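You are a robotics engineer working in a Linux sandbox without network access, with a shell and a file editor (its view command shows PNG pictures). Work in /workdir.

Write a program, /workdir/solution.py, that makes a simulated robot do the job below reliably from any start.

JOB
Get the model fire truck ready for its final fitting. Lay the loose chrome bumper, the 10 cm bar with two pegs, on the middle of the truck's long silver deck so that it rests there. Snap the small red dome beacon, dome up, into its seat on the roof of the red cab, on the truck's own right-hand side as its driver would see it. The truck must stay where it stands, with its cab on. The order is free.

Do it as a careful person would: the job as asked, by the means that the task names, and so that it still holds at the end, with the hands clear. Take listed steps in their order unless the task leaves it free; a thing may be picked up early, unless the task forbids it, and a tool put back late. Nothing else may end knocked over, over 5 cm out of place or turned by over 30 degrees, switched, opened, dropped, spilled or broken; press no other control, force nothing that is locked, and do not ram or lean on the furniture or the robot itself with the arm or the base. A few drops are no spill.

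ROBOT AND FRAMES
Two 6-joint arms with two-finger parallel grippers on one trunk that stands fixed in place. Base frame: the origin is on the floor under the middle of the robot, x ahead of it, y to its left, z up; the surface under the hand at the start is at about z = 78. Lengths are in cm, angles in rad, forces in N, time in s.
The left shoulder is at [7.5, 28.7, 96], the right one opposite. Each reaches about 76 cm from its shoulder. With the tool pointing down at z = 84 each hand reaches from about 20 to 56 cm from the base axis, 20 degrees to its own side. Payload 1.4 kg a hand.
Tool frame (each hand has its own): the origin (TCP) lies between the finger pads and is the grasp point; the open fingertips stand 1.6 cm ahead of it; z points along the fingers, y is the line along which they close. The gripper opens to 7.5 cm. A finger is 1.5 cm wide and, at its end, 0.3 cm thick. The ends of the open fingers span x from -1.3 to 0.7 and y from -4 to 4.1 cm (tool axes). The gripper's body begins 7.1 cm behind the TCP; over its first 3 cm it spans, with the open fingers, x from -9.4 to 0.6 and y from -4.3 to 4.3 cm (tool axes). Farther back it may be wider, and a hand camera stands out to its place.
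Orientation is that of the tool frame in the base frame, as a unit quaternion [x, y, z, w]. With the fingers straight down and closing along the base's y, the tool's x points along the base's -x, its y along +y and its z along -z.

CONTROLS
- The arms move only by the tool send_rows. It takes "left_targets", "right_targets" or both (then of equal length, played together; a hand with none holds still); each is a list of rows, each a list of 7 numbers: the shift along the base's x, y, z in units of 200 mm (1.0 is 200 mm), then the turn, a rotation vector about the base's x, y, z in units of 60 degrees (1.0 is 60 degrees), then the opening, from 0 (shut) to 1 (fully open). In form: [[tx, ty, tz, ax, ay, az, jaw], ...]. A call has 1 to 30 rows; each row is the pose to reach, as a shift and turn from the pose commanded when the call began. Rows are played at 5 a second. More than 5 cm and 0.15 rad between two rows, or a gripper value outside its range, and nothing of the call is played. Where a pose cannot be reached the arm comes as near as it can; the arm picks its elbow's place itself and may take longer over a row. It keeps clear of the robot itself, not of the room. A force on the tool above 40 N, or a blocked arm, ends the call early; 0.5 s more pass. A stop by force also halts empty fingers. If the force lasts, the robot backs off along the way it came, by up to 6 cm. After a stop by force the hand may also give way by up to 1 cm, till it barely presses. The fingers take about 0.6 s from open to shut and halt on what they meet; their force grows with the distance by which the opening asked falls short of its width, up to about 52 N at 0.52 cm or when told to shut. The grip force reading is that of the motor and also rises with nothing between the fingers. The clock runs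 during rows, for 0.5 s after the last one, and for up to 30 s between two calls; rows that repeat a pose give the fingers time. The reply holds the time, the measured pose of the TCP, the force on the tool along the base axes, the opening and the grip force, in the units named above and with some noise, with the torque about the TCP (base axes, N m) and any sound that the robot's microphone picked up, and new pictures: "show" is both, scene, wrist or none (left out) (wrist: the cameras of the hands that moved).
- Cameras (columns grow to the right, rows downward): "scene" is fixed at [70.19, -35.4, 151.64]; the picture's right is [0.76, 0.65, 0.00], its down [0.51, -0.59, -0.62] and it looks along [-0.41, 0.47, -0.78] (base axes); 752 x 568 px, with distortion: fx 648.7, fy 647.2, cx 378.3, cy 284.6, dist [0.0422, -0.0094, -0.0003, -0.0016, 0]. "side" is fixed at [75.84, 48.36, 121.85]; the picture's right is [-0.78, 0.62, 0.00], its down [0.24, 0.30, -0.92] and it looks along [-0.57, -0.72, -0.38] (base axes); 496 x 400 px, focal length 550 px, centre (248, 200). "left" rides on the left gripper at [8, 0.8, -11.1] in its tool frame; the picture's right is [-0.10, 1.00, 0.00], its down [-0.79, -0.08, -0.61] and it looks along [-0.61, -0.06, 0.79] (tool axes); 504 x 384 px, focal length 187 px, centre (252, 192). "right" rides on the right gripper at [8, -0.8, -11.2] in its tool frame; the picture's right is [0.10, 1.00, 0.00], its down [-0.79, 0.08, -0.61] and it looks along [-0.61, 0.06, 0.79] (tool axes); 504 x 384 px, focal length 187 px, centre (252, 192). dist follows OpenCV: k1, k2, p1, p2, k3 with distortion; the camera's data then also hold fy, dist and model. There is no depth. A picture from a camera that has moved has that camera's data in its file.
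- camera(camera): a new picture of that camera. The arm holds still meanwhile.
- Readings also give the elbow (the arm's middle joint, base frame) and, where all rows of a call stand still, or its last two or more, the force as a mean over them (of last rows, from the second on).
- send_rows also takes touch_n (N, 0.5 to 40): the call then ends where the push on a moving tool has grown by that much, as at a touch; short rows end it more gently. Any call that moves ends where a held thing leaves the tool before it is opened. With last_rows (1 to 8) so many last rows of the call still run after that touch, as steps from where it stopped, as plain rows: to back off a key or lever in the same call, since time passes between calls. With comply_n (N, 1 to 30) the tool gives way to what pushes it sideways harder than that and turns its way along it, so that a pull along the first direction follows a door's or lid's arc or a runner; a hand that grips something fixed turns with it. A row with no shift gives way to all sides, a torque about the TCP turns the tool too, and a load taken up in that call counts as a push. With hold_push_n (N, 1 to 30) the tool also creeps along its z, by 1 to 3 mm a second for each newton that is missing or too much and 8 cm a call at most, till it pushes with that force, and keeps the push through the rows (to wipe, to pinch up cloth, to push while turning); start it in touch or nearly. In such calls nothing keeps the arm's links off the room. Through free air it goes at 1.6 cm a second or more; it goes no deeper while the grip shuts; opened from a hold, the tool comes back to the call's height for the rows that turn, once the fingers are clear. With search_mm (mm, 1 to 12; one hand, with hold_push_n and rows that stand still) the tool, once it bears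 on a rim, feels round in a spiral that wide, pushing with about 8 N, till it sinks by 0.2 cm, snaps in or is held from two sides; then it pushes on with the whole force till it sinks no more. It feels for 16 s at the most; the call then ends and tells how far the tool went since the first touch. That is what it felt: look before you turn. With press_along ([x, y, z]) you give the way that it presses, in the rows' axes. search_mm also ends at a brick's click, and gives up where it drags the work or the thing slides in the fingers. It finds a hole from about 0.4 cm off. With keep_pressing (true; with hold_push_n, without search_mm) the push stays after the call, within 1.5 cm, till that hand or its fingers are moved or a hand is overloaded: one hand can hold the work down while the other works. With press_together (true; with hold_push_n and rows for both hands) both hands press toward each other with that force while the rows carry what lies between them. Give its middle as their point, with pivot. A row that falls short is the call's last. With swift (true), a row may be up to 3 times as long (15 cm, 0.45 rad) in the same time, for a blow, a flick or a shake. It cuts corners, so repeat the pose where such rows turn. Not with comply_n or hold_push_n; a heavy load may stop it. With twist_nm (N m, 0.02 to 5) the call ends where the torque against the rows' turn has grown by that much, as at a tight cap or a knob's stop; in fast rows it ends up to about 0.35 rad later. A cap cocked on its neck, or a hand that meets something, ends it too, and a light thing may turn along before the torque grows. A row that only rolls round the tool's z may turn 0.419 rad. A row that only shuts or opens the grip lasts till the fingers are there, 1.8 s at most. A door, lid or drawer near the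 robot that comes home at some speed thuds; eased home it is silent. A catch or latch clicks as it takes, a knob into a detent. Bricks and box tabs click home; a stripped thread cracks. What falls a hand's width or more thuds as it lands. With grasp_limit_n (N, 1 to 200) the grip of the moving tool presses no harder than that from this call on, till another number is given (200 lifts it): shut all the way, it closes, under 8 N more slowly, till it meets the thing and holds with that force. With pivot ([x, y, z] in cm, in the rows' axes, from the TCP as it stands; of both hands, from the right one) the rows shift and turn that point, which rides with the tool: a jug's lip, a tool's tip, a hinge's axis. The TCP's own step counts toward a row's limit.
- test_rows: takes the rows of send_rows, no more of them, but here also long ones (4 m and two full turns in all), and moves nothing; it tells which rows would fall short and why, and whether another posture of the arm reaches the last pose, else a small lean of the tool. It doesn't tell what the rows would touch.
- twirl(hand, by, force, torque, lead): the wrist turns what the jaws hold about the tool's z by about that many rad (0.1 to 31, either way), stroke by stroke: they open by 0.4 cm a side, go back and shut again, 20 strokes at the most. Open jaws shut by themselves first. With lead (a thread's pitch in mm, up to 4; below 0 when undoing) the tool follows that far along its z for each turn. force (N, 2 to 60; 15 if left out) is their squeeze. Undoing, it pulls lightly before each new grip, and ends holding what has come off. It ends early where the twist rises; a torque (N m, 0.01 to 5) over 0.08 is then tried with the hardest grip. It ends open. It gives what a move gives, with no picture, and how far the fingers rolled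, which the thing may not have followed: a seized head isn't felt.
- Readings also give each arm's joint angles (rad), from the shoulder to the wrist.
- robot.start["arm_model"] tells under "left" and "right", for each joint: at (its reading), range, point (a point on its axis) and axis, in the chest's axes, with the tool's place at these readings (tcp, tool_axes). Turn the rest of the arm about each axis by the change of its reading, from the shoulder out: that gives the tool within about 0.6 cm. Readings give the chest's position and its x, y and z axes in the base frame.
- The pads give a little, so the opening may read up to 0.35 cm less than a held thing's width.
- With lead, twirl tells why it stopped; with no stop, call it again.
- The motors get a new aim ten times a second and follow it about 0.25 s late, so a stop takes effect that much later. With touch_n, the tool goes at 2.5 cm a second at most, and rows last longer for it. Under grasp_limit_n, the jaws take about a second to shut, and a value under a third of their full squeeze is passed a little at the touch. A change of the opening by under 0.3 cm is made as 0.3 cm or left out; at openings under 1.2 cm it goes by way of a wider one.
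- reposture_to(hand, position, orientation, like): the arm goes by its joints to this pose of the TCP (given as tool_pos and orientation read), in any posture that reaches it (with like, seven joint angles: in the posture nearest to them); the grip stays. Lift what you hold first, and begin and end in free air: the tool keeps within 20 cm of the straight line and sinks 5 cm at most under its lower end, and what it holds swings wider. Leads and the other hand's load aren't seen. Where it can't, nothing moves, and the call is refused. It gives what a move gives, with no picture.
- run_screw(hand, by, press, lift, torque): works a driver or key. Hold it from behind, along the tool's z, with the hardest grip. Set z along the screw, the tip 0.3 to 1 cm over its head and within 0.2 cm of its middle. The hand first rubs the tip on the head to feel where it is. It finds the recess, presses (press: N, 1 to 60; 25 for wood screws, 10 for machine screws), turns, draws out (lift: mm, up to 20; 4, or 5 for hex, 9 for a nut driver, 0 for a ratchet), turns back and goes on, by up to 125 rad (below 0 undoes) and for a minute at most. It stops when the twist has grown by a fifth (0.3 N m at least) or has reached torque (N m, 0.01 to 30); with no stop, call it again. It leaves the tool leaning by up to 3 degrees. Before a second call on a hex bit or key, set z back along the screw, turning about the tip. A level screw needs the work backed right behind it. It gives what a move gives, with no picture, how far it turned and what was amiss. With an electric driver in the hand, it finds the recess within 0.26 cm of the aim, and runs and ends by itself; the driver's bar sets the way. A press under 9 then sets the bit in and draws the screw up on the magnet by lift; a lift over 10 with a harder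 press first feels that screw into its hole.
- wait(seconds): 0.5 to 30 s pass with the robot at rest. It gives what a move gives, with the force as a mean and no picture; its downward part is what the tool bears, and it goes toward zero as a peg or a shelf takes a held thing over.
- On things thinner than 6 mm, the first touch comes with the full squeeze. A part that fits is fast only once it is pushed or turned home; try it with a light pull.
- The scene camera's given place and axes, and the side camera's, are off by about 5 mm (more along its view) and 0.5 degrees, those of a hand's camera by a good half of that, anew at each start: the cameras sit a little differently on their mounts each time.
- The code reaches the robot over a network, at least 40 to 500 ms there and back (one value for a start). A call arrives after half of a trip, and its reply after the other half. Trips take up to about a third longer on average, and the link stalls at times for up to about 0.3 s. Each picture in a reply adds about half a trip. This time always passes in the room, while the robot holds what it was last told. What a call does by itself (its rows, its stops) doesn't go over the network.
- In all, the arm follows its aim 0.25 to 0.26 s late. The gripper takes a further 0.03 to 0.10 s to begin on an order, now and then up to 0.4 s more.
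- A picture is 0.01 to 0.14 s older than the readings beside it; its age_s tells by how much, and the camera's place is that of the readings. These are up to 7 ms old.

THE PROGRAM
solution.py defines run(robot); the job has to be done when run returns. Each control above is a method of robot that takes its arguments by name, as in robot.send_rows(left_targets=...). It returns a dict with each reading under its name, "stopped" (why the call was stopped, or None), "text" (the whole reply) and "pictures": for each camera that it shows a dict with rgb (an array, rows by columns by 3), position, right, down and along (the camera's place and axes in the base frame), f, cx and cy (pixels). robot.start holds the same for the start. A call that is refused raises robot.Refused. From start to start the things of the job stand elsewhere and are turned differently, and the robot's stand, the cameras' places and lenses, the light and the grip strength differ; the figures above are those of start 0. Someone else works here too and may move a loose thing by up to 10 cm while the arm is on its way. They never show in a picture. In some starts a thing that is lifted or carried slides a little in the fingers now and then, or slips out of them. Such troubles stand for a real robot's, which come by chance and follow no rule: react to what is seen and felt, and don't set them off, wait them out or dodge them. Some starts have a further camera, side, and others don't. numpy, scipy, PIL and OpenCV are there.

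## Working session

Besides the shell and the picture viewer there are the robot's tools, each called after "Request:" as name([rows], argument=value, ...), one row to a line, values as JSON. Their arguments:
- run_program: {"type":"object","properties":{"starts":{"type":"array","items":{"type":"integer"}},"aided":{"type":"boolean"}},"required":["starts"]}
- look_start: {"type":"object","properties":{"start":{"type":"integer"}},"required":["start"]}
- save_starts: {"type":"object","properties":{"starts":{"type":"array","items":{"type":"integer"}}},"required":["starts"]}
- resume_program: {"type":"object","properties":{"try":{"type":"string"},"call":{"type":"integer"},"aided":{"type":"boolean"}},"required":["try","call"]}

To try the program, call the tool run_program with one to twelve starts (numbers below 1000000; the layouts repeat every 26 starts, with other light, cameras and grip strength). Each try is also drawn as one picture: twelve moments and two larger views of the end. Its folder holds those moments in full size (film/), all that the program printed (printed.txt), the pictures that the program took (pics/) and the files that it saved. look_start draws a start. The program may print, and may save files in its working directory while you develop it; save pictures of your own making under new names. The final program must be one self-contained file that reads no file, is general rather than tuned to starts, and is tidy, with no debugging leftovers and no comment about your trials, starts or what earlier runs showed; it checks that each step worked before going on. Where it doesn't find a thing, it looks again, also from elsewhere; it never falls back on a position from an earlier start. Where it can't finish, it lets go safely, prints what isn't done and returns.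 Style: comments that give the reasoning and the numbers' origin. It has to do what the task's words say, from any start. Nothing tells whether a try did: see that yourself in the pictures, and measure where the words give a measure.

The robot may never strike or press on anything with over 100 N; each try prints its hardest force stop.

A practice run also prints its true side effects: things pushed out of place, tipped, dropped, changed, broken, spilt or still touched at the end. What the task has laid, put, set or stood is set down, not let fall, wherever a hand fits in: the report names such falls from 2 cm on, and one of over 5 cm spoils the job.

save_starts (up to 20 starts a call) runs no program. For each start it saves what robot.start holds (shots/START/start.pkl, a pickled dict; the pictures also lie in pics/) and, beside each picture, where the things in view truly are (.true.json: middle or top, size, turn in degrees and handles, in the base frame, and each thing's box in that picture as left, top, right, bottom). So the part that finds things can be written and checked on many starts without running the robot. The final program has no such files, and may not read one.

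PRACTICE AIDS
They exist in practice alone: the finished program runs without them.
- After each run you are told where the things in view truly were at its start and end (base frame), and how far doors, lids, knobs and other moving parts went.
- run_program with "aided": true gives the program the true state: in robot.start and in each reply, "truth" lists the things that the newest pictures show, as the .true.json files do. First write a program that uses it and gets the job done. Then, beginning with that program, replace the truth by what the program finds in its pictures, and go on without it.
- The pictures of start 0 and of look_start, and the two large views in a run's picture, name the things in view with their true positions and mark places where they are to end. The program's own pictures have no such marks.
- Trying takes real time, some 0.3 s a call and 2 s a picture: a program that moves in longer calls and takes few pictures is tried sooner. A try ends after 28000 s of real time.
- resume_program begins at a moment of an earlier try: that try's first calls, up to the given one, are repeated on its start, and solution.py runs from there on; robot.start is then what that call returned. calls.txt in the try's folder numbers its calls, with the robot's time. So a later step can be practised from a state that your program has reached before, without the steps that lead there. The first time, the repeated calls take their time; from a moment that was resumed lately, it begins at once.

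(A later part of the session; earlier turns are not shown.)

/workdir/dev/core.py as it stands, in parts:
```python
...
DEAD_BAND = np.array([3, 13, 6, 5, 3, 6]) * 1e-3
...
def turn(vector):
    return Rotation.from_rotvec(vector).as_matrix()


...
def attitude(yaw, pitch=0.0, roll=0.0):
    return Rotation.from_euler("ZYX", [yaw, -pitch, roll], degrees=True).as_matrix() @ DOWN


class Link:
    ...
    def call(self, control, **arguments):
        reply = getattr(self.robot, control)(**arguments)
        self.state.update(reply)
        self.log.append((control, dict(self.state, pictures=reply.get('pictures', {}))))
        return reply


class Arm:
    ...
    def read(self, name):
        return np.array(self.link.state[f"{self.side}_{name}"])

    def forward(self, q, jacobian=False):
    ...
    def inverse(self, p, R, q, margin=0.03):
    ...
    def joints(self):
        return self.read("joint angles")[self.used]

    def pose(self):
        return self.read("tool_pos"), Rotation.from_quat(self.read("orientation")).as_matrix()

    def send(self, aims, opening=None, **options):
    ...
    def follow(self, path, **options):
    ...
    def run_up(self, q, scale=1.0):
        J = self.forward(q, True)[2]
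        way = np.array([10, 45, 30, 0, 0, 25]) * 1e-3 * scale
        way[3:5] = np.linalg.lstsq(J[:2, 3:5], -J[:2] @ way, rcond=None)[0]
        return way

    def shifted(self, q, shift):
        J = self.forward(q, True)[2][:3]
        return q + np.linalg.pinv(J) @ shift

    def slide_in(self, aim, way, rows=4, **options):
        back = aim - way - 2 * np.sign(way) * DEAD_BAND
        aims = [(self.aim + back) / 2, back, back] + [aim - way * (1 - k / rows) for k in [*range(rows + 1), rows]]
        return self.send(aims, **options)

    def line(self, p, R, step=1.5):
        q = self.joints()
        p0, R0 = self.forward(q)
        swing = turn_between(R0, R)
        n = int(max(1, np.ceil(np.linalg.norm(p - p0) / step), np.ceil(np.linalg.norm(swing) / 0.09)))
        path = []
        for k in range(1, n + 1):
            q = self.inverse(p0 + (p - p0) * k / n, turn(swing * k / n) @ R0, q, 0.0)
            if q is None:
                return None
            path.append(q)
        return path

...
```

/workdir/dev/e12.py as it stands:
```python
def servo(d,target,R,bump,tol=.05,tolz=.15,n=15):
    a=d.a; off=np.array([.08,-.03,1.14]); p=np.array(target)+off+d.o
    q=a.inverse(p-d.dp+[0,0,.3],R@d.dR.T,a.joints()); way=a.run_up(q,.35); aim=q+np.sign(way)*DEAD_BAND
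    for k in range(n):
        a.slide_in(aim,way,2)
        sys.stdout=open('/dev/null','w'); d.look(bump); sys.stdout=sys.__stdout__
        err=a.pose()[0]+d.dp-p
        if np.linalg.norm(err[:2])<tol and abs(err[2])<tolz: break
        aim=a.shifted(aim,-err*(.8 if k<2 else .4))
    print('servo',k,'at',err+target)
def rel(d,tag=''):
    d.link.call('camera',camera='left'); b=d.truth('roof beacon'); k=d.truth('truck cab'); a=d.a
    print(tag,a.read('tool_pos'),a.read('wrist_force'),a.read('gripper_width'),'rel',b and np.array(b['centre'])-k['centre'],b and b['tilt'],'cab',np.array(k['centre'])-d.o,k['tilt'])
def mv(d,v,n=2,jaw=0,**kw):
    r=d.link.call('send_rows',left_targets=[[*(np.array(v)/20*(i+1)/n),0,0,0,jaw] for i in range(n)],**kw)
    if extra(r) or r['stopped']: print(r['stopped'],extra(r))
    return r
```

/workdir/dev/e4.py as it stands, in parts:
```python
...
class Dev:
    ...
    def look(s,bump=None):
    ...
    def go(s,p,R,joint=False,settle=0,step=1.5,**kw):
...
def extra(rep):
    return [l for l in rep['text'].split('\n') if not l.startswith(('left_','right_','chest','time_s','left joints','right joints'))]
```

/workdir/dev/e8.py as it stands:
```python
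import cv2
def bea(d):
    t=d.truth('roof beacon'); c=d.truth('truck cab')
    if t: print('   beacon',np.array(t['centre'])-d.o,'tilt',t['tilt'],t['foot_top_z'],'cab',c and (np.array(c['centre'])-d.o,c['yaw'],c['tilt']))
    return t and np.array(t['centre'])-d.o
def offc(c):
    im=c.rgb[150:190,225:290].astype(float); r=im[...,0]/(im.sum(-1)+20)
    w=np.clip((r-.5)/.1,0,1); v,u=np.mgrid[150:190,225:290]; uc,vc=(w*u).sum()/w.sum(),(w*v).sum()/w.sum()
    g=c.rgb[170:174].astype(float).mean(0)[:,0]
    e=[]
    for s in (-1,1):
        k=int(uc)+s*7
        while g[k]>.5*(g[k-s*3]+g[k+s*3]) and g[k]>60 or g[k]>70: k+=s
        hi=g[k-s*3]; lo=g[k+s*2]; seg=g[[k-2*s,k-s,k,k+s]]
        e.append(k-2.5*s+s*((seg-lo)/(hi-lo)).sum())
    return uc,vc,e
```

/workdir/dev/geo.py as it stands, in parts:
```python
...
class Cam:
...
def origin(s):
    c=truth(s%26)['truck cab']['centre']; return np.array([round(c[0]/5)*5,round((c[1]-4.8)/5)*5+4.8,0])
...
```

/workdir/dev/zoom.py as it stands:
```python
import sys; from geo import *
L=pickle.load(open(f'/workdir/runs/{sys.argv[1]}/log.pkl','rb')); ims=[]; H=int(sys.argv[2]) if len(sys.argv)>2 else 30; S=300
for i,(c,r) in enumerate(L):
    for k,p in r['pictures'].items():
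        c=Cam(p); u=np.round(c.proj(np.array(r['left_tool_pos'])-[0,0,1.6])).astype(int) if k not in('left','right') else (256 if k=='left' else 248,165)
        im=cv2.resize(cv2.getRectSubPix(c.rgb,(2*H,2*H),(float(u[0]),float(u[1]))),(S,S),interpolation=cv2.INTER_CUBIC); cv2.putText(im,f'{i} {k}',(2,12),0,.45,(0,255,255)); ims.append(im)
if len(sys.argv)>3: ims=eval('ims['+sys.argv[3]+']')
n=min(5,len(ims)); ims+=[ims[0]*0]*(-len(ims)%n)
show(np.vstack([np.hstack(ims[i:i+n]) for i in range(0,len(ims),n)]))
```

```bash
cd /workdir/dev; cat > e14.py <<'E'
def quiet(d,bump):
    sys.stdout=open('/dev/null','w'); c=d.look(bump); sys.stdout=sys.__stdout__; return c
def run(robot):
    d=Dev(robot); a=d.a; H=.6
    try:
        d.o=geo.origin(5); bump=np.array([11.8,-23,79]); a.jaw=2.5/7.5
        d.dp=np.array([0.04,-.08,.13]); d.dR=turn(np.radians([-2.34,-.77,-.57]))
        R=attitude(-90,10); B=np.array([12.15,-2.85,78.]); tip=np.array([.35,0,1.6])
        p=B+[0,0,H]-R@tip+d.o-d.dp; Rc=R@d.dR.T
        q=a.inverse(p+[0,0,.3],Rc,a.joints()); way=a.run_up(q,.35); aim=q+np.sign(way)*DEAD_BAND
        for k in range(25):
            a.slide_in(aim,way,2); c=geo.Cam(d.link.call('camera',camera='left')['pictures']['left'],d.o); uc,vc,e=offc(c); off=(uc-np.mean(e))*.077
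            err=a.pose()[0]-p
            if abs(off)<.02 and abs(err[2])<.05 and abs(err@R[:,0])<.12 and k>1: break
            step=-err-R[:,1]*(-err@R[:,1])+R[:,1]*np.clip(off,-.3,.3)
            aim=a.shifted(aim,step*(.8 if k<2 else .4))
        print(k,'err',err,'uv %.1f %.1f'%(uc,vc),np.array(e),'off %.3f'%off)
        r=a.send([a.aim]*5,opening=0,grasp_limit_n=20); print(a.read('gripper_width'),a.read('grasp_force'),extra(r)); d.look(bump); bea(d)
        d.go(B+[0,0,3]-R@tip,R,step=.5); d.look(bump); b=bea(d)
        off=a.pose()[0]+d.dp-d.o-b; print('off',off)
        for P in ([8.5,-2.8,86.5],[6.5,-2,90.5],[2.6,.4,90.5],[2.6,.4,88.8]): d.go(P+off,R)
        d.look(bump); b=bea(d); print(a.pose()[0]+d.dp-d.o-b,a.aim-a.joints(),len(d.link.log))
    finally:
        pickle.dump(d.link.log,open('log.pkl','wb'))
E
cat core.py e4.py e8.py e12.py e14.py > ../solution.py
```

```text
(no output)
```

Request:
resume_program(try="007_start5", call=23, aided=true)

```text
start 5: the program ran to its end; ended at 87 s after 43 calls; force stops 0; side effects: beacon is still touched; picture: runs/024_start5/film.png
truly, at the start (base frame, cm): chrome bumper middle [51.8, -8.2, 79.4], turned 76.0 degrees; truck deck top [40.2, -3.8, 83.8], turned -90.0 degrees; truck cab middle [40.0, 14.8, 83.8], turned -90.0 degrees; boom rest middle [40.0, 7.3, 85.1], turned -90.0 degrees; front left wheel middle [35.8, 12.5, 80.1], turned to -0.0 degrees (shut 0.0, open 360.0); front right wheel middle [44.2, 12.5, 80.1], turned to -0.0 degrees (shut 0.0, open 360.0); model fire truck middle [39.9, -2.9, 82.1], turned -90.0 degrees; roof beacon middle [52.0, 12.0, 78.6], turned -90.0 degrees; rear left wheel middle [36.5, -15.4, 80.1], turned to -0.0 degrees (shut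 0.0, open 360.0); rear right wheel middle [43.4, -15.4, 80.1], turned to -0.0 degrees (shut 0.0, open 360.0); wax tin middle [60.5, -43.0, 78.7], turned -90.0 degrees; dusting brush middle [55.7, -63.4, 78.5], turned -89.0 degrees; cement brush middle [59.5, -61.1, 78.3], turned -92.0 degrees; wide paint brush middle [63.0, -61.2, 78.4], turned -86.0 degrees
truly, at the end (base frame, cm): chrome bumper middle [51.8, -8.2, 79.4], turned 76.0 degrees; truck deck top [40.2, -3.8, 83.8], turned -90.0 degrees; truck cab middle [40.0, 14.8, 83.8], turned -90.0 degrees; roof beacon middle [42.6, 15.1, 88.9], turned -90.0 degrees; boom rest middle [40.0, 7.3, 85.1], turned -90.0 degrees; front right wheel middle [44.2, 12.5, 80.1], turned to -0.0 degrees (shut 0.0, open 360.0); model fire truck middle [39.9, -2.9, 82.1], turned -90.0 degrees; rear right wheel middle [43.4, -15.4, 80.1], turned to -0.0 degrees (shut 0.0, open 360.0); rear left wheel middle [36.5, -15.4, 80.1], turned to -0.0 degrees (shut 0.0, open 360.0); wax tin middle [60.5, -43.0, 78.7], turned -90.0 degrees
truly, parts that move: front left wheel turns from 0 (shut) to 360 (open) degrees: -0 at the start, -0 to -0 on the way, -0 at the end; front right wheel turns from 0 (shut) to 360 (open) degrees: -0 at the start, -0 to -0 on the way, -0 at the end; rear left wheel turns from 0 (shut) to 360 (open) degrees: -0 at the start, -0 to -0 on the way, -0 at the end; rear right wheel turns from 0 (shut) to 360 (open) degrees: -0 at the start, -0 to -0 on the way, -0 at the end
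16 err [-0.01  0.02 -0.03] uv 249.3 169.9 [233.06 265.67] off -0.003
0.86 33.2 []
   look q 0.93 dp [ 0.04 -0.13  0.1 ] dR [-2.37 -0.73 -0.53] true tcp [12.05 -2.85 79.77]
   beacon [11.9 -2.8 78.5] tilt 28 [77.8, 79.3] cab (array([ 0. ,  0. , 83.8]), -90.0, 0)
go [12.15 -2.92 82.64] err [-0.06  0.13 -0.55] [ 0.26  0.51 -0.2 ] F [ 2.6 -1.6 -0.8] w 0.86 None []
   look q 0.94 dp [-0.08 -0.25  0.07] dR [-2.27 -0.66 -0.4 ] true tcp [11.97 -2.91 82.05]
   beacon [11.8 -2.9 80.8] tilt 28 [80.1, 81.5] cab (array([ 0. ,  0. , 83.8]), -90.0, 0)
off [ 0.17 -0.01  1.25]
go [ 8.67 -2.81 87.75] err [-0.08  0.04 -0.25] [ 0.17  0.11 -0.14] F [ 3.5 -1.  -0.5] w 0.86 None []
go [ 6.67 -2.01 91.75] err [ 0.09 -0.02  0.01] [-0.15 -0.19  0.21] F [ 6.3 -1.5  1.2] w 0.86 None []
go [ 2.77  0.39 91.75] err [ 0.12 -0.02  0.08] [-0.24 -0.63 -0.24] F [ 3.9 -2.1  0.8] w 0.86 None []
go [ 2.77  0.39 90.05] err [-0.1  -0.02 -0.08] [0.34 0.46 0.15] F [ 3.7 -1.1  2.3] w 0.86 None []
   look q 0.95 dp [ 0.03 -0.33  0.25] dR [-2.39 -0.8  -0.38] true tcp [ 2.78  0.29 90.15]
   beacon [ 2.6  0.3 88.9] tilt 28 [88.1, 89.6] cab (array([ 0. ,  0. , 83.8]), -90.0, 0)
[ 0.18 -0.01  1.25] [ 0.    0.01  0.01 -0.    0.    0.  ] 43
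```

```bash
cd /workdir/dev; cat > lg2.py <<'E'
import sys,pickle,numpy as np
L=pickle.load(open(f'/workdir/runs/{sys.argv[1]}/log.pkl','rb'))
for i,(c,s) in list(enumerate(L))[int(sys.argv[2]):int(sys.argv[3])]:
    print(i,c[:6],'%.1f'%s['time_s'],s['left_tool_pos'],s['left_joint angles'],s['left_wrist_force'],s['left_gripper_width'])
E
python3 lg2.py 024_start5 28 37; python3 lg2.py 014_start5 14 20;  python3 zoom.py 024_start5 16 '14:19'
```

```text
28 send_r 68.0 [52.0, 12.01, 79.93] [0.4, 1.107, 0.0, 0.84, 1.178, 1.407, -1.18] [-4.0, 2.5, -0.1] 2.52
29 camera 68.0 [52.0, 12.01, 79.93] [0.4, 1.107, 0.0, 0.84, 1.178, 1.407, -1.18] [-4.0, 2.5, -0.1] 2.52
30 send_r 70.1 [52.27, 11.87, 80.32] [0.4, 1.1, 0.0, 0.834, 1.175, 1.407, -1.182] [0.4, 0.1, 1.9] 2.52
31 camera 70.1 [52.27, 11.87, 80.32] [0.4, 1.1, 0.0, 0.834, 1.175, 1.407, -1.182] [0.4, 0.1, 1.9] 2.52
32 send_r 72.2 [52.1, 11.98, 80.08] [0.4, 1.1, 0.0, 0.845, 1.171, 1.407, -1.185] [0.9, 0.4, 1.3] 2.52
33 camera 72.2 [52.1, 11.98, 80.08] [0.4, 1.1, 0.0, 0.845, 1.171, 1.407, -1.185] [0.9, 0.4, 1.3] 2.52
34 send_r 75.1 [52.01, 12.08, 79.67] [0.4, 1.115, 0.0, 0.834, 1.176, 1.412, -1.178] [1.6, -0.8, 2.0] 0.86
35 camera 75.1 [52.01, 12.08, 79.67] [0.4, 1.115, 0.0, 0.834, 1.176, 1.412, -1.178] [1.6, -0.8, 2.0] 0.86
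36 send_r 79.1 [52.05, 12.14, 81.98] [0.396, 1.1, 0.0, 0.773, 1.257, 1.407, -1.189] [2.6, -1.6, -0.8] 0.86
14 send_r 53.0 [52.03, 12.02, 79.74] [0.4, 1.105, 0.0, 0.85, 1.166, 1.407, -1.183] [-3.0, 1.2, 0.6] 2.52
15 camera 53.0 [52.03, 12.02, 79.74] [0.4, 1.105, 0.0, 0.85, 1.166, 1.407, -1.183] [-3.0, 1.2, 0.6] 2.52
16 send_r 55.1 [52.13, 11.94, 79.86] [0.4, 1.1, 0.0, 0.855, 1.157, 1.408, -1.182] [-3.1, 0.7, 2.5] 2.52
17 camera 55.1 [52.13, 11.94, 79.86] [0.4, 1.1, 0.0, 0.855, 1.157, 1.408, -1.182] [-3.1, 0.7, 2.5] 2.52
18 send_r 58.0 [52.02, 12.08, 79.65] [0.398, 1.103, 0.0, 0.857, 1.159, 1.41, -1.18] [1.0, -0.6, 1.7] 0.79
19 camera 58.0 [52.02, 12.08, 79.65] [0.398, 1.103, 0.0, 0.857, 1.159, 1.41, -1.18] [1.0, -0.6, 1.7] 0.79
```

View /workdir/dev/m.png

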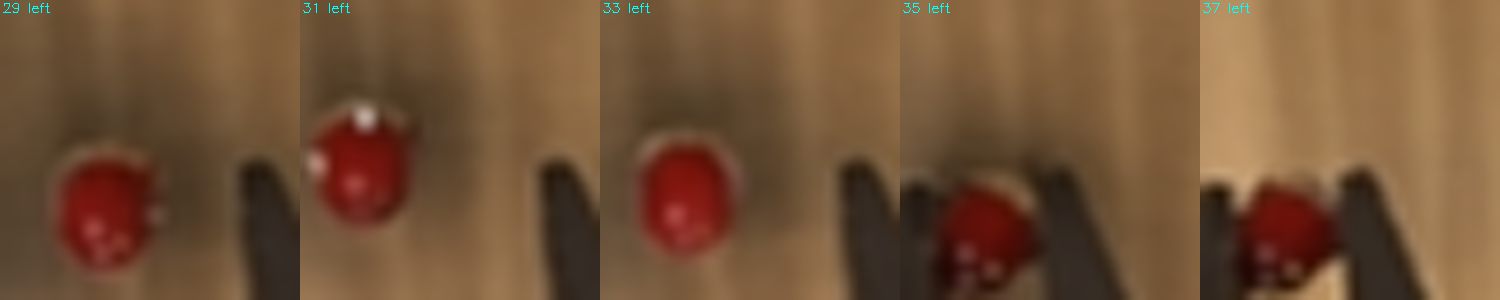

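```bash
cd /workdir/dev; python3 - <<'E'
s=open('core.py').read()
i=s.index('    def slide_in('); j=s.index('    def line(')
s=s[:i]+'''    def slide_in(self, aim, way, rows=2, hold=1, **options):
        lead = np.sign(way) * DEAD_BAND
        aims = [aim - way - lead] * 2 + [aim + lead - way * (1 - k / rows) for k in [*range(rows + 1)] + [rows] * hold] + [aim]
        return self.send(aims, **options)

'''+s[j:]
open('core.py','w').write(s)
E
cat > e9.py <<'E'
def run(robot):
    d=Dev(robot); a=d.a; out=open('o.txt','w'); a.jaw=2.5/7.5
    p,R=a.pose(); a.follow(a.line(p+[0,0,1],R)); p,R=a.pose()
    q=a.joints(); rng=np.random.default_rng(0)
    for scale,rows,hold in ((.35,2,2),(.35,2,1),(.35,2,0),(.35,1,0),(.7,2,0),(.7,1,1),(.35,5,0)):
        way=a.run_up(q,scale); aim=q; E=[]; C=[]
        for k in range(12):
            t=rng.normal(size=3)*.05
            a.slide_in(a.shifted(aim,t),way,rows,hold); p1=a.read('tool_pos'); E.append(10*(p1-p-t))
            if k%3==0:
                a.send([a.aim]*5,opening=0,grasp_limit_n=20); C.append(10*(a.read('tool_pos')-p1)); a.jaw=2.5/7.5
        E=np.array(E); print(scale,rows,hold,'mean',E.mean(0),'sd',E[1:].std(0),'drift',np.round(np.array(C),1).tolist(),file=out)
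E
cat core.py e4.py e9.py > ../solution.py
```

```text
(no output)
```

Request:
resume_program(try="007_start5", call=14)

```text
start 5: the program ran to its end; ended at 268 s after 113 calls; force stops 0; side effects: none; picture: runs/025_start5/film.png
truly, at the start (base frame, cm): chrome bumper middle [51.8, -8.2, 79.4], turned 76.0 degrees; truck deck top [40.2, -3.8, 83.8], turned -90.0 degrees; truck cab middle [40.0, 14.8, 83.8], turned -90.0 degrees; boom rest middle [40.0, 7.3, 85.1], turned -90.0 degrees; front left wheel middle [35.8, 12.5, 80.1], turned to -0.0 degrees (shut 0.0, open 360.0); front right wheel middle [44.2, 12.5, 80.1], turned to -0.0 degrees (shut 0.0, open 360.0); model fire truck middle [39.9, -2.9, 82.1], turned -90.0 degrees; roof beacon middle [52.0, 12.0, 78.6], turned -90.0 degrees; rear left wheel middle [36.5, -15.4, 80.1], turned to -0.0 degrees (shut 0.0, open 360.0); rear right wheel middle [43.4, -15.4, 80.1], turned to -0.0 degrees (shut 0.0, open 360.0); wax tin middle [60.5, -43.0, 78.7], turned -90.0 degrees; dusting brush middle [55.7, -63.4, 78.5], turned -89.0 degrees; cement brush middle [59.5, -61.1, 78.3], turned -92.0 degrees; wide paint brush middle [63.0, -61.2, 78.4], turned -86.0 degrees
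truly, at the end (base frame, cm): chrome bumper middle [51.8, -8.2, 79.4], turned 76.0 degrees; truck deck top [40.2, -3.8, 83.8], turned -90.0 degrees; truck cab middle [40.0, 14.8, 83.8], turned -90.0 degrees; roof beacon middle [52.0, 12.0, 78.6], turned -90.0 degrees; front right wheel middle [44.2, 12.5, 80.1], turned to -0.0 degrees (shut 0.0, open 360.0); boom rest middle [40.0, 7.3, 85.1], turned -90.0 degrees; model fire truck middle [39.9, -2.9, 82.1], turned -90.0 degrees; rear right wheel middle [43.4, -15.4, 80.1], turned to -0.0 degrees (shut 0.0, open 360.0); rear left wheel middle [36.5, -15.4, 80.1], turned to -0.0 degrees (shut 0.0, open 360.0); model fire axe middle [83.1, -6.2, 78.4], turned -90.0 degrees; paper towel middle [88.3, 9.6, 78.3], its own corners [[77.6, 22.6, 78.3], [78.6, -4.1, 78.7], [99.0, -4.0, 78.3], [98.1, 23.5, 78.3]], 100% lying open; model fire axe middle [83.7, -6.9, 78.4], turned -90.0 degrees; tub lid middle [84.9, 30.5, 78.6], turned -90.0 degrees; paper towel middle [90.3, 10.6, 78.4], its own corners [[80.8, 24.3, 78.4], [79.3, -2.7, 78.4], [99.7, -3.6, 78.4], [101.0, 24.7, 78.3]], 100% lying open; model fire axe middle [85.2, -8.5, 78.4], turned -90.0 degrees; model fire axe middle [85.7, -9.3, 78.4], turned -90.0 degrees
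truly, parts that move: front left wheel turns from 0 (shut) to 360 (open) degrees: -0 at the start, -0 to -0 on the way, -0 at the end; front right wheel turns from 0 (shut) to 360 (open) degrees: -0 at the start, -0 to -0 on the way, -0 at the end; rear left wheel turns from 0 (shut) to 360 (open) degrees: -0 at the start, -0 to -0 on the way, -0 at the end; rear right wheel turns from 0 (shut) to 360 (open) degrees: -0 at the start, -0 to -0 on the way, -0 at the end; magnifier head turns from -15 (shut) to 60 (open) degrees: -0 at the start, -0 to -0 on the way, -0 at the end
```

```bash
cd /workdir; cat runs/025*/o.txt
```

```text
0.35 2 2 mean [ 1.05 -1.33  5.38] sd [0.53 0.35 1.47] drift [[0.8, -0.2, -1.6], [-0.7, 0.4, 1.0], [0.9, -0.2, 0.5], [0.0, -0.5, 0.1]]
0.35 2 1 mean [ 1.37 -1.54  5.96] sd [0.62 0.51 0.89] drift [[-0.2, 0.7, -1.4], [-0.1, -0.3, 0.1], [1.0, -0.5, 1.6], [0.0, 0.2, -0.1]]
0.35 2 0 mean [ 1.63 -1.85  6.06] sd [0.5  0.5  1.38] drift [[0.0, 0.3, -0.3], [0.2, -0.1, 2.4], [-0.3, -0.1, 2.0], [0.1, -0.1, -0.2]]
0.35 1 0 mean [ 1.7  -1.59  6.76] sd [0.39 0.54 1.53] drift [[0.0, 0.3, 0.2], [-0.8, 0.4, -2.9], [0.2, 0.5, 0.1], [-0.3, 0.0, -1.8]]
0.7 2 0 mean [ 1.81 -1.71  7.75] sd [0.56 0.53 1.66] drift [[-1.3, 0.5, -5.5], [0.0, 0.2, -0.1], [-0.5, 0.5, -2.0], [-0.5, -0.4, 0.1]]
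0.7 1 1 mean [ 1.6  -1.21  6.29] sd [0.35 0.73 0.82] drift [[2.5, -0.9, 3.3], [-0.4, 0.5, -2.3], [0.3, 0.2, 1.5], [0.0, 0.1, 0.2]]
0.35 5 0 mean [ 0.88 -1.59  5.01] sd [0.37 0.3  0.92] drift [[0.6, 0.0, 1.3], [0.2, -0.1, 0.2], [0.1, 0.1, -1.5], [-0.2, 0.3, -1.2]]
```

```bash
cd /workdir/dev; cat > e9.py <<'E'
def run(robot):
    d=Dev(robot); a=d.a; out=open('o.txt','w'); a.jaw=2.5/7.5
    p,R=a.pose(); a.follow(a.line(p+[0,0,1],R)); p,R=a.pose()
    q=a.joints(); way=a.run_up(q,.35); aim=q+[0,.008,0,0,0,0]
    for mode in ('wait','rows','jaw'):
        for k in range(4):
            a.slide_in(aim,way,3,1); p1=a.read('tool_pos'); C=[]; t=d.link.state['time_s']
            for i in range(14):
                if mode=='wait': d.link.call('wait',seconds=.5)
                elif mode=='rows': a.send([a.aim])
                else: a.send([a.aim],opening=2.5 if i%2 else 1.)
                C.append(10*(a.read('tool_pos')-p1))
            print(mode,'%.1f s'%(d.link.state['time_s']-t),file=out); print(np.round(np.array(C).T,1),file=out)
E
cat core.py e4.py e9.py > ../solution.py
```

```text
(no output)
```

Request:
resume_program(try="007_start5", call=14)

```text
start 5: the program ran to its end; ended at 212 s after 181 calls; force stops 0; side effects: none; picture: runs/026_start5/film.png
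truly, at the start (base frame, cm): chrome bumper middle [51.8, -8.2, 79.4], turned 76.0 degrees; truck deck top [40.2, -3.8, 83.8], turned -90.0 degrees; truck cab middle [40.0, 14.8, 83.8], turned -90.0 degrees; boom rest middle [40.0, 7.3, 85.1], turned -90.0 degrees; front left wheel middle [35.8, 12.5, 80.1], turned to -0.0 degrees (shut 0.0, open 360.0); front right wheel middle [44.2, 12.5, 80.1], turned to -0.0 degrees (shut 0.0, open 360.0); model fire truck middle [39.9, -2.9, 82.1], turned -90.0 degrees; roof beacon middle [52.0, 12.0, 78.6], turned -90.0 degrees; rear left wheel middle [36.5, -15.4, 80.1], turned to -0.0 degrees (shut 0.0, open 360.0); rear right wheel middle [43.4, -15.4, 80.1], turned to -0.0 degrees (shut 0.0, open 360.0); wax tin middle [60.5, -43.0, 78.7], turned -90.0 degrees; dusting brush middle [55.7, -63.4, 78.5], turned -89.0 degrees; cement brush middle [59.5, -61.1, 78.3], turned -92.0 degrees; wide paint brush middle [63.0, -61.2, 78.4], turned -86.0 degrees
truly, at the end (base frame, cm): chrome bumper middle [51.8, -8.2, 79.4], turned 76.0 degrees; truck deck top [40.2, -3.8, 83.8], turned -90.0 degrees; truck cab middle [40.0, 14.8, 83.8], turned -90.0 degrees; roof beacon middle [52.0, 12.0, 78.6], turned -90.0 degrees; front right wheel middle [44.2, 12.5, 80.1], turned to -0.0 degrees (shut 0.0, open 360.0); boom rest middle [40.0, 7.3, 85.1], turned -90.0 degrees; model fire truck middle [39.9, -2.9, 82.1], turned -90.0 degrees; rear right wheel middle [43.4, -15.4, 80.1], turned to -0.0 degrees (shut 0.0, open 360.0); rear left wheel middle [36.5, -15.4, 80.1], turned to -0.0 degrees (shut 0.0, open 360.0); model fire axe middle [83.1, -6.2, 78.4], turned -90.0 degrees; paper towel middle [88.3, 9.6, 78.3], its own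 corners [[77.6, 22.6, 78.3], [78.6, -4.1, 78.7], [99.0, -4.0, 78.3], [98.1, 23.5, 78.3]], 100% lying open; model fire axe middle [83.7, -6.9, 78.4], turned -90.0 degrees; tub lid middle [84.9, 30.5, 78.6], turned -90.0 degrees; paper towel middle [90.3, 10.6, 78.4], its own corners [[80.8, 24.3, 78.4], [79.3, -2.7, 78.4], [99.7, -3.6, 78.4], [101.0, 24.7, 78.3]], 100% lying open; model fire axe middle [85.2, -8.5, 78.4], turned -90.0 degrees; model fire axe middle [85.7, -9.3, 78.4], turned -90.0 degrees
truly, parts that move: front left wheel turns from 0 (shut) to 360 (open) degrees: -0 at the start, -0 to -0 on the way, -0 at the end; front right wheel turns from 0 (shut) to 360 (open) degrees: -0 at the start, -0 to -0 on the way, -0 at the end; rear left wheel turns from 0 (shut) to 360 (open) degrees: -0 at the start, -0 to -0 on the way, -0 at the end; rear right wheel turns from 0 (shut) to 360 (open) degrees: -0 at the start, -0 to -0 on the way, -0 at the end
```

```bash
cd /workdir; cat runs/026*/o.txt
```

```text
wait 15.0 s
[[ 0.1  0.1  0.2  0.2  0.2  0.2  0.3  0.3  0.3  0.4  0.4  0.4  0.4  0.4]
 [ 0.   0.   0.  -0.1 -0.1 -0.1 -0.1 -0.2 -0.2 -0.2 -0.2 -0.2 -0.2 -0.3]
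 [ 0.1  0.1  0.2  0.2  0.2  0.2  0.2  0.3  0.3  0.3  0.3  0.3  0.3  0.3]]
wait 15.0 s
[[-0.1 -0.1 -0.2 -0.2 -0.2 -0.2 -0.2 -0.2 -0.1 -0.1 -0.1 -0.1 -0.1 -0.1]
 [ 0.   0.1  0.1  0.1 -0.2 -0.2 -0.2 -0.3 -0.3 -0.3 -0.3 -0.3 -0.3 -0.3]
 [-0.2 -0.2 -0.2 -0.2 -0.2 -0.2 -0.2 -0.2 -0.2 -0.2 -0.3 -0.3 -0.3 -0.3]]
wait 15.0 s
[[-0.1 -0.1 -0.1 -0.1 -0.1 -0.1 -0.1 -0.1 -0.1 -0.1 -0.1 -0.1 -0.1 -0.1]
 [ 0.1  0.1  0.1  0.1  0.1  0.   0.   0.   0.   0.   0.   0.   0.   0. ]
 [-0.2 -0.1 -0.1 -0.1 -0.1 -0.1 -0.1  0.   0.   0.   0.   0.   0.   0. ]]
wait 15.1 s
[[ 0.   0.   0.   0.   0.   0.   0.   0.   0.   0.   0.   0.   0.   0. ]
 [ 0.   0.   0.   0.   0.   0.   0.   0.   0.   0.   0.   0.   0.   0. ]
 [-0.1 -0.1 -0.1 -0.1 -0.1 -0.1 -0.1 -0.1 -0.1 -0.1 -0.1 -0.1 -0.1 -0.1]]
rows 11.0 s
[[ 0.   0.   0.   0.1  0.1  0.1  0.1  0.2  0.2  0.2  0.2  0.3  0.3  0.3]
 [-0.1 -0.1 -0.1 -0.1 -0.2 -0.2 -0.2 -0.2 -0.2 -0.2 -0.2 -0.2 -0.2 -0.3]
 [ 0.   0.   0.1  0.1  0.2  0.2  0.2  0.3  0.3  0.3  0.4  0.4  0.4  0.4]]
rows 11.0 s
[[ 0.   0.   0.   0.   0.1  0.1  0.1  0.1  0.1  0.1  0.1  0.1  0.2  0.2]
 [ 0.   0.   0.   0.   0.   0.   0.   0.   0.   0.  -0.1 -0.1 -0.1 -0.1]
 [ 0.1  0.1  0.1  0.1  0.1  0.1  0.1  0.2  0.2  0.2  0.2  0.2  0.2  0.2]]
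rows 11.0 s
[[ 0.   0.   0.   0.   0.   0.   0.   0.   0.   0.   0.   0.1  0.1  0.1]
 [-0.1 -0.1 -0.1 -0.1 -0.1 -0.1 -0.1 -0.1 -0.1 -0.1 -0.1 -0.1 -0.1 -0.1]
 [ 0.1  0.1  0.1  0.1  0.1  0.1  0.1  0.1  0.1  0.1  0.1  0.1  0.1  0.1]]
rows 10.9 s
[[-0.4 -0.4 -0.3 -0.3 -0.3 -0.3 -0.2 -0.2 -0.2 -0.2 -0.2 -0.1 -0.1 -0.1]
 [-0.5 -0.5 -0.5 -0.5 -0.5 -0.5 -0.5 -0.5 -0.5 -0.6 -0.6 -0.6 -0.6 -0.6]
 [ 0.3  0.3  0.3  0.3  0.3  0.4  0.4  0.4  0.4  0.5  0.5  0.5  0.5  0.5]]
jaw 14.0 s
[[-0.4  0.   0.  -0.4  1.   0.  -0.5 -0.8 -0.2 -0.6  0.1  0.1 -0.1  0.3]
 [ 0.3  0.4  0.   0.1 -0.4  0.3  0.2  0.4  0.2  0.7 -0.2  0.1 -0.2 -0.1]
 [ 0.1 -0.5  2.6 -0.9  2.5  1.1  1.6  0.8  0.4  0.4  0.3  2.5  2.6  3.3]]
jaw 14.5 s
[[ 0.9  0.8  0.8  0.8  0.8  0.8  0.8  0.9  0.9  0.9  0.9  0.9  0.9  1. ]
 [ 0.   0.1  0.1  0.2  0.1  0.2  0.1  0.2  0.1  0.1  0.1  0.   0.   0.1]
 [-3.3 -3.3 -3.3 -3.2 -3.2 -3.2 -3.2 -3.1 -3.1 -3.1 -3.1 -3.1 -3.  -3. ]]
jaw 13.4 s
[[ 0.6  0.   0.4  0.4  0.4  0.4  0.4  0.4  0.4  0.4  0.4  0.4  0.4  0.4]
 [-0.3  0.1 -0.4 -0.3 -0.2 -0.2 -0.2 -0.2 -0.2 -0.2 -0.2 -0.2 -0.2 -0.2]
 [-1.6 -1.4  0.1  0.1  0.2  0.2  0.2  0.2  0.2  0.2  0.2  0.2  0.2  0.2]]
jaw 13.9 s
[[ 0.   0.   0.1  0.   0.   0.1  0.   0.   0.1  0.   0.   0.1  0.   0. ]
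 [-0.1  0.   0.1 -0.1  0.   0.1 -0.1  0.   0.1 -0.1  0.   0.1 -0.1  0. ]
 [-0.3 -0.3 -0.3 -0.3 -0.3 -0.3 -0.3 -0.3 -0.3 -0.3 -0.3 -0.3 -0.3 -0.3]]
```

```bash
cd /workdir/dev; cat > e9.py <<'E'
def run(robot):
    d=Dev(robot); a=d.a; out=open('o.txt','w'); a.jaw=2.5/7.5
    p,R=a.pose(); a.follow(a.line(p+[0,0,1],R)); p,R=a.pose()
    q=a.joints(); way=a.run_up(q,.35); aim=q+[0,.008,0,0,0,0]
    for w0,w1,lim in ((2.5,2.15,200),(7.5,1.3,200),(1.6,0,200),(1.6,0,4),(1.6,0,20),(2.5,.7,200)):
        C=[]
        for k in range(10):
            a.send([a.aim],opening=w0,grasp_limit_n=lim); a.slide_in(aim,way,3,1); p1=a.read('tool_pos'); t=d.link.state['time_s']
            a.send([a.aim],opening=w1,grasp_limit_n=lim); C.append(10*(a.read('tool_pos')-p1))
        print(w0,w1,lim,'%.1f s'%(d.link.state['time_s']-t),a.read('gripper_width'),file=out); print(np.round(np.array(C).T,1),file=out)
E
cat core.py e4.py e9.py > ../solution.py
```

```text
(no output)
```

Request:
resume_program(try="007_start5", call=14)

```text
start 5: the program ran to its end; ended at 295 s after 181 calls; force stops 0; side effects: none; picture: runs/027_start5/film.png
truly, at the start (base frame, cm): chrome bumper middle [51.8, -8.2, 79.4], turned 76.0 degrees; truck deck top [40.2, -3.8, 83.8], turned -90.0 degrees; truck cab middle [40.0, 14.8, 83.8], turned -90.0 degrees; boom rest middle [40.0, 7.3, 85.1], turned -90.0 degrees; front left wheel middle [35.8, 12.5, 80.1], turned to -0.0 degrees (shut 0.0, open 360.0); front right wheel middle [44.2, 12.5, 80.1], turned to -0.0 degrees (shut 0.0, open 360.0); model fire truck middle [39.9, -2.9, 82.1], turned -90.0 degrees; roof beacon middle [52.0, 12.0, 78.6], turned -90.0 degrees; rear left wheel middle [36.5, -15.4, 80.1], turned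 to -0.0 degrees (shut 0.0, open 360.0); rear right wheel middle [43.4, -15.4, 80.1], turned to -0.0 degrees (shut 0.0, open 360.0); wax tin middle [60.5, -43.0, 78.7], turned -90.0 degrees; dusting brush middle [55.7, -63.4, 78.5], turned -89.0 degrees; cement brush middle [59.5, -61.1, 78.3], turned -92.0 degrees; wide paint brush middle [63.0, -61.2, 78.4], turned -86.0 degrees
truly, at the end (base frame, cm): chrome bumper middle [51.8, -8.2, 79.4], turned 76.0 degrees; truck deck top [40.2, -3.8, 83.8], turned -90.0 degrees; truck cab middle [40.0, 14.8, 83.8], turned -90.0 degrees; roof beacon middle [52.0, 12.0, 78.6], turned -90.0 degrees; front right wheel middle [44.2, 12.5, 80.1], turned to -0.0 degrees (shut 0.0, open 360.0); boom rest middle [40.0, 7.3, 85.1], turned -90.0 degrees; model fire truck middle [39.9, -2.9, 82.1], turned -90.0 degrees; rear right wheel middle [43.4, -15.4, 80.1], turned to -0.0 degrees (shut 0.0, open 360.0); rear left wheel middle [36.5, -15.4, 80.1], turned to -0.0 degrees (shut 0.0, open 360.0); model fire axe middle [83.1, -6.2, 78.4], turned -90.0 degrees; paper towel middle [88.3, 9.6, 78.3], its own corners [[77.6, 22.6, 78.3], [78.6, -4.1, 78.7], [99.0, -4.0, 78.3], [98.1, 23.5, 78.3]], 100% lying open; model fire axe middle [83.7, -6.9, 78.4], turned -90.0 degrees; tub lid middle [84.9, 30.5, 78.6], turned -90.0 degrees; paper towel middle [90.3, 10.6, 78.4], its own corners [[80.8, 24.3, 78.4], [79.3, -2.7, 78.4], [99.7, -3.6, 78.4], [101.0, 24.7, 78.3]], 100% lying open; model fire axe middle [85.2, -8.5, 78.4], turned -90.0 degrees; model fire axe middle [85.7, -9.3, 78.4], turned -90.0 degrees
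truly, parts that move: front left wheel turns from 0 (shut) to 360 (open) degrees: -0 at the start, -0 to -0 on the way, -0 at the end; front right wheel turns from 0 (shut) to 360 (open) degrees: -0 at the start, -0 to -0 on the way, -0 at the end; rear left wheel turns from 0 (shut) to 360 (open) degrees: -0 at the start, -0 to -0 on the way, -0 at the end; rear right wheel turns from 0 (shut) to 360 (open) degrees: -0 at the start, -0 to -0 on the way, -0 at the end
```

```bash
cd /workdir; cat runs/027*/o.txt
```

```text
2.5 2.15 200 1.3 s 2.12
[[ 1.   0.5  0.7 -0.9  0.5 -0.3  0.   0.4 -0.5  0.8]
 [ 0.1 -0.1  0.1 -0.2  0.2 -1.  -0.2  0.2  0.4  0. ]
 [ 0.1  0.7  0.9 -1.5 -0.3  0.5  0.   1.2 -1.4 -0.1]]
7.5 1.3 200 1.2 s 1.25
[[-0.5 -0.8  0.1 -0.9  0.   0.7  0.6  0.4 -0.2 -0.2]
 [ 0.   0.5  0.3  0.1 -0.1  0.3 -0.2  0.4  0.   0.3]
 [-1.  -1.7  0.1 -0.3  0.1  0.9  2.5  0.1 -1.5 -1.7]]
1.6 0 200 0.9 s 0.0
[[-0.1  0.6  0.1  0.1  1.8  1.   0.4  0.3  0.5  0.9]
 [-0.3 -0.1 -0.7 -1.5  0.2 -0.3 -0.3 -1.2 -0.1  0. ]
 [-0.1 -0.5  2.6 -0.2  0.8 -0.8  0.5 -0.7  0.   0. ]]
1.6 0 4 1.4 s 0.02
[[-0.1  0.   0.3  1.1  0.1 -0.2  1.4 -0.1  0.   1. ]
 [ 0.   0.   0.3 -0.9  0.   1.  -0.1  0.5  0.5 -0.1]
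 [ 0.2 -0.2  0.   0.4  0.1 -0.2  0.2  0.5 -0.2  3.5]]
1.6 0 20 1.3 s 0.0
[[ 0.1  0.3  0.3  0.1  1.1 -1.1  1.7 -0.3  0.2  1. ]
 [ 1.   0.3 -0.1 -0.1 -0.4  0.3 -0.6  0.3 -0.2  0.7]
 [-0.3 -0.1  0.2 -0.1  0.6 -3.6 -0.1 -1.1  0.2  2.3]]
2.5 0.7 200 1.0 s 0.6
[[ 0.5  0.7  0.  -0.1  0.2 -0.2  0.3  0.1 -1.1  0.2]
 [-0.3 -0.2  0.   0.3  0.1  0.3 -0.2  0.2  0.6 -0.6]
 [-0.6 -0.3 -0.1 -0.1  0.2 -0.1 -0.2  0.2  0.3 -0.6]]
```

```bash
cd /workdir/dev; cat > e9.py <<'E'
def run(robot):
    d=Dev(robot); a=d.a; out=open('o.txt','w'); a.jaw=2.5/7.5
    p,R=a.pose(); a.follow(a.line(p+[0,0,1],R)); p,R=a.pose()
    q=a.joints(); way=a.run_up(q,.35); aim=q+[0,.008,0,0,0,0]
    a.slide_in(aim,way,3,1); p0=a.read('tool_pos'); q0=a.joints()
    def pr(t):
        J=a.forward(a.joints(),True)[2]; tau=J[:3].T@a.read('wrist_force')/100+J[3:].T@a.read('moment')/20
        print(t,'tau',np.round(tau,2),'dq',np.round(1000*(a.joints()-q0)).astype(int),'dp',np.round(10*(a.read('tool_pos')-p0),1),file=out)
    pr('s')
    for i in range(3): d.link.call('wait',seconds=.5); pr('wait')
    for i in range(2): a.send([a.aim]*2); pr('zero')
    for i in range(8): a.send([a.aim],opening=2.5 if i%2 else 2.); pr('jaw ')
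    for j in range(6):
        for s in (1,-1):
            t=aim.copy(); t[j]+=s*DEAD_BAND[j]*.6; a.send([t]); pr(f'j{j}{s:+d}')
    print(d.link.call('wait',seconds=.5)['text'],file=out)
E
cat core.py e4.py e9.py > ../solution.py
```

```text
(no output)
```

Request:
resume_program(try="007_start5", call=14)

```text
start 5: the program ran to its end; ended at 51 s after 28 calls; force stops 0; side effects: none; picture: runs/028_start5/film.png
truly, at the start (base frame, cm): chrome bumper middle [51.8, -8.2, 79.4], turned 76.0 degrees; truck deck top [40.2, -3.8, 83.8], turned -90.0 degrees; truck cab middle [40.0, 14.8, 83.8], turned -90.0 degrees; boom rest middle [40.0, 7.3, 85.1], turned -90.0 degrees; front left wheel middle [35.8, 12.5, 80.1], turned to -0.0 degrees (shut 0.0, open 360.0); front right wheel middle [44.2, 12.5, 80.1], turned to -0.0 degrees (shut 0.0, open 360.0); model fire truck middle [39.9, -2.9, 82.1], turned -90.0 degrees; roof beacon middle [52.0, 12.0, 78.6], turned -90.0 degrees; rear left wheel middle [36.5, -15.4, 80.1], turned to -0.0 degrees (shut 0.0, open 360.0); rear right wheel middle [43.4, -15.4, 80.1], turned to -0.0 degrees (shut 0.0, open 360.0); wax tin middle [60.5, -43.0, 78.7], turned -90.0 degrees; dusting brush middle [55.7, -63.4, 78.5], turned -89.0 degrees; cement brush middle [59.5, -61.1, 78.3], turned -92.0 degrees; wide paint brush middle [63.0, -61.2, 78.4], turned -86.0 degrees
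truly, at the end (base frame, cm): chrome bumper middle [51.8, -8.2, 79.4], turned 76.0 degrees; truck deck top [40.2, -3.8, 83.8], turned -90.0 degrees; truck cab middle [40.0, 14.8, 83.8], turned -90.0 degrees; roof beacon middle [52.0, 12.0, 78.6], turned -90.0 degrees; front right wheel middle [44.2, 12.5, 80.1], turned to -0.0 degrees (shut 0.0, open 360.0); boom rest middle [40.0, 7.3, 85.1], turned -90.0 degrees; model fire truck middle [39.9, -2.9, 82.1], turned -90.0 degrees; rear right wheel middle [43.4, -15.4, 80.1], turned to -0.0 degrees (shut 0.0, open 360.0); rear left wheel middle [36.5, -15.4, 80.1], turned to -0.0 degrees (shut 0.0, open 360.0); model fire axe middle [83.1, -6.2, 78.4], turned -90.0 degrees; paper towel middle [88.3, 9.6, 78.3], its own corners [[77.6, 22.6, 78.3], [78.6, -4.1, 78.7], [99.0, -4.0, 78.3], [98.1, 23.5, 78.3]], 100% lying open; model fire axe middle [83.7, -6.9, 78.4], turned -90.0 degrees; tub lid middle [84.9, 30.5, 78.6], turned -90.0 degrees; paper towel middle [90.3, 10.6, 78.4], its own corners [[80.8, 24.3, 78.4], [79.3, -2.7, 78.4], [99.7, -3.6, 78.4], [101.0, 24.7, 78.3]], 100% lying open; model fire axe middle [85.2, -8.5, 78.4], turned -90.0 degrees; model fire axe middle [85.7, -9.3, 78.4], turned -90.0 degrees
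truly, parts that move: front left wheel turns from 0 (shut) to 360 (open) degrees: -0 at the start, -0 to -0 on the way, -0 at the end; front right wheel turns from 0 (shut) to 360 (open) degrees: -0 at the start, -0 to -0 on the way, -0 at the end; rear left wheel turns from 0 (shut) to 360 (open) degrees: -0 at the start, -0 to -0 on the way, -0 at the end; rear right wheel turns from 0 (shut) to 360 (open) degrees: -0 at the start, -0 to -0 on the way, -0 at the end
```

```bash
cd /workdir; cat runs/028*/o.txt | head -36
```

```text
s tau [-0.25  0.88  1.08  0.82  0.08  0.11] dq [0 0 0 0 0 0] dp [0. 0. 0.]
wait tau [-0.07 -0.3  -0.28 -0.15  0.07 -0.06] dq [0 0 0 0 0 0] dp [-0.1 -0.1  0.1]
wait tau [-0.03 -0.06 -0.06 -0.03  0.04 -0.02] dq [0 0 0 0 0 0] dp [-0.1 -0.1  0.1]
wait tau [-0.21  0.11  0.25  0.27  0.09  0.05] dq [0 0 0 0 0 0] dp [-0.1 -0.1  0.1]
zero tau [-0.36  0.18  0.2   0.14  0.13 -0.01] dq [0 0 0 0 0 0] dp [-0.1 -0.1  0.1]
zero tau [ 0.15 -0.11 -0.18 -0.15 -0.01 -0.05] dq [0 0 0 0 0 0] dp [-0.1 -0.1  0.1]
jaw  tau [ 0.2   0.25  0.23  0.13 -0.06 -0.  ] dq [2 0 0 0 0 0] dp [-0.2 -0.4  0.1]
jaw  tau [-0.04  0.48  0.46  0.27 -0.01  0.03] dq [2 0 0 0 0 0] dp [-0.2 -0.5  0.1]
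jaw  tau [ 0.17  0.06  0.13  0.13 -0.03  0.03] dq [2 0 0 0 0 0] dp [-0.2 -0.5  0. ]
jaw  tau [ 0.06  0.15  0.19  0.16 -0.05  0.01] dq [0 0 0 0 0 0] dp [-0.1 -0.1  0. ]
jaw  tau [ 0.04  0.14  0.13  0.08 -0.02  0.02] dq [ 2  0 -1  0  0  0] dp [-0.2 -0.4  0. ]
jaw  tau [-0.34  0.35  0.33  0.2   0.09  0.04] dq [ 2  0 -1  0  0  0] dp [-0.2 -0.5  0. ]
jaw  tau [-0.2   0.02  0.17  0.21  0.06  0.02] dq [0 0 0 0 0 0] dp [-0.1 -0.1  0. ]
jaw  tau [ 0.14  0.41  0.56  0.47 -0.07  0.08] dq [ 2  0 -1  0  0  0] dp [-0.2 -0.4  0. ]
j0+1 tau [-0.16  0.26  0.24  0.13  0.05  0.02] dq [ 2  0 -1  0  0  0] dp [-0.3 -0.8  0. ]
j0-1 tau [ 0.35  0.61  0.96  0.83 -0.14  0.12] dq [ 0  0 -1  0  0  0] dp [0.2 0.3 0.1]
j1+1 tau [-0.31  1.98  3.12  2.69  0.04  0.45] dq [ 2  1  4 -2  0  0] dp [-0.8  0.  -1.9]
j1-1 tau [ 0.15 -1.46 -2.57 -2.37 -0.02 -0.42] dq [ 2  0 -7  4  0  0] dp [ 0.7 -0.6  1.8]
j2+1 tau [ 0.16  0.02  0.71  0.91 -0.06  0.16] dq [  0  -4  21 -14   0   0] dp [-1.3  1.2 -3.9]
j2-1 tau [ 0.2   0.49  1.06  1.05 -0.08  0.18] dq [ 2  1 -8  5  0  0] dp [ 0.5 -0.5  1. ]
j3+1 tau [-0.11 -0.98 -1.45 -1.22  0.08 -0.22] dq [ 2 -2  7 -7  0  0] dp [-0.1 -0.3 -0.8]
j3-1 tau [0.   0.72 1.07 0.91 0.01 0.13] dq [2 1 0 0 0 0] dp [-0.2 -0.5 -0.5]
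j4+1 tau [-0.4   1.19  1.16  0.71  0.13  0.06] dq [2 1 0 0 0 0] dp [-0.2 -0.5 -0.4]
j4-1 tau [-0.3   0.41  0.83  0.8   0.08  0.12] dq [2 1 0 0 0 0] dp [-0.2 -0.5 -0.4]
j5+1 tau [ 0.23  0.58  0.9   0.79 -0.06  0.14] dq [2 1 0 0 0 0] dp [-0.1 -0.5 -0.4]
j5-1 tau [-0.2   0.2   0.76  0.85  0.08  0.13] dq [2 1 0 0 0 0] dp [-0.1 -0.5 -0.4]
time_s: 51.5
left_tool_pos: [51.95, 12.11, 82.95]
left_orientation: [0.711, 0.698, -0.075, 0.041]
left_wrist_force: [-3.4, 1.0, -0.4]
left_mean force: [-3.25, 1.48, -0.2]
left_moment: [0.0, 0.02, 0.0]
left_gripper_width: 2.52
left_grasp_force: 0.1
left_joint angles: [0.396, 1.08, 0.0, 0.77, 1.274, 1.401, -1.192]
left_elbow: [29.3, 20.19, 108.41]
```

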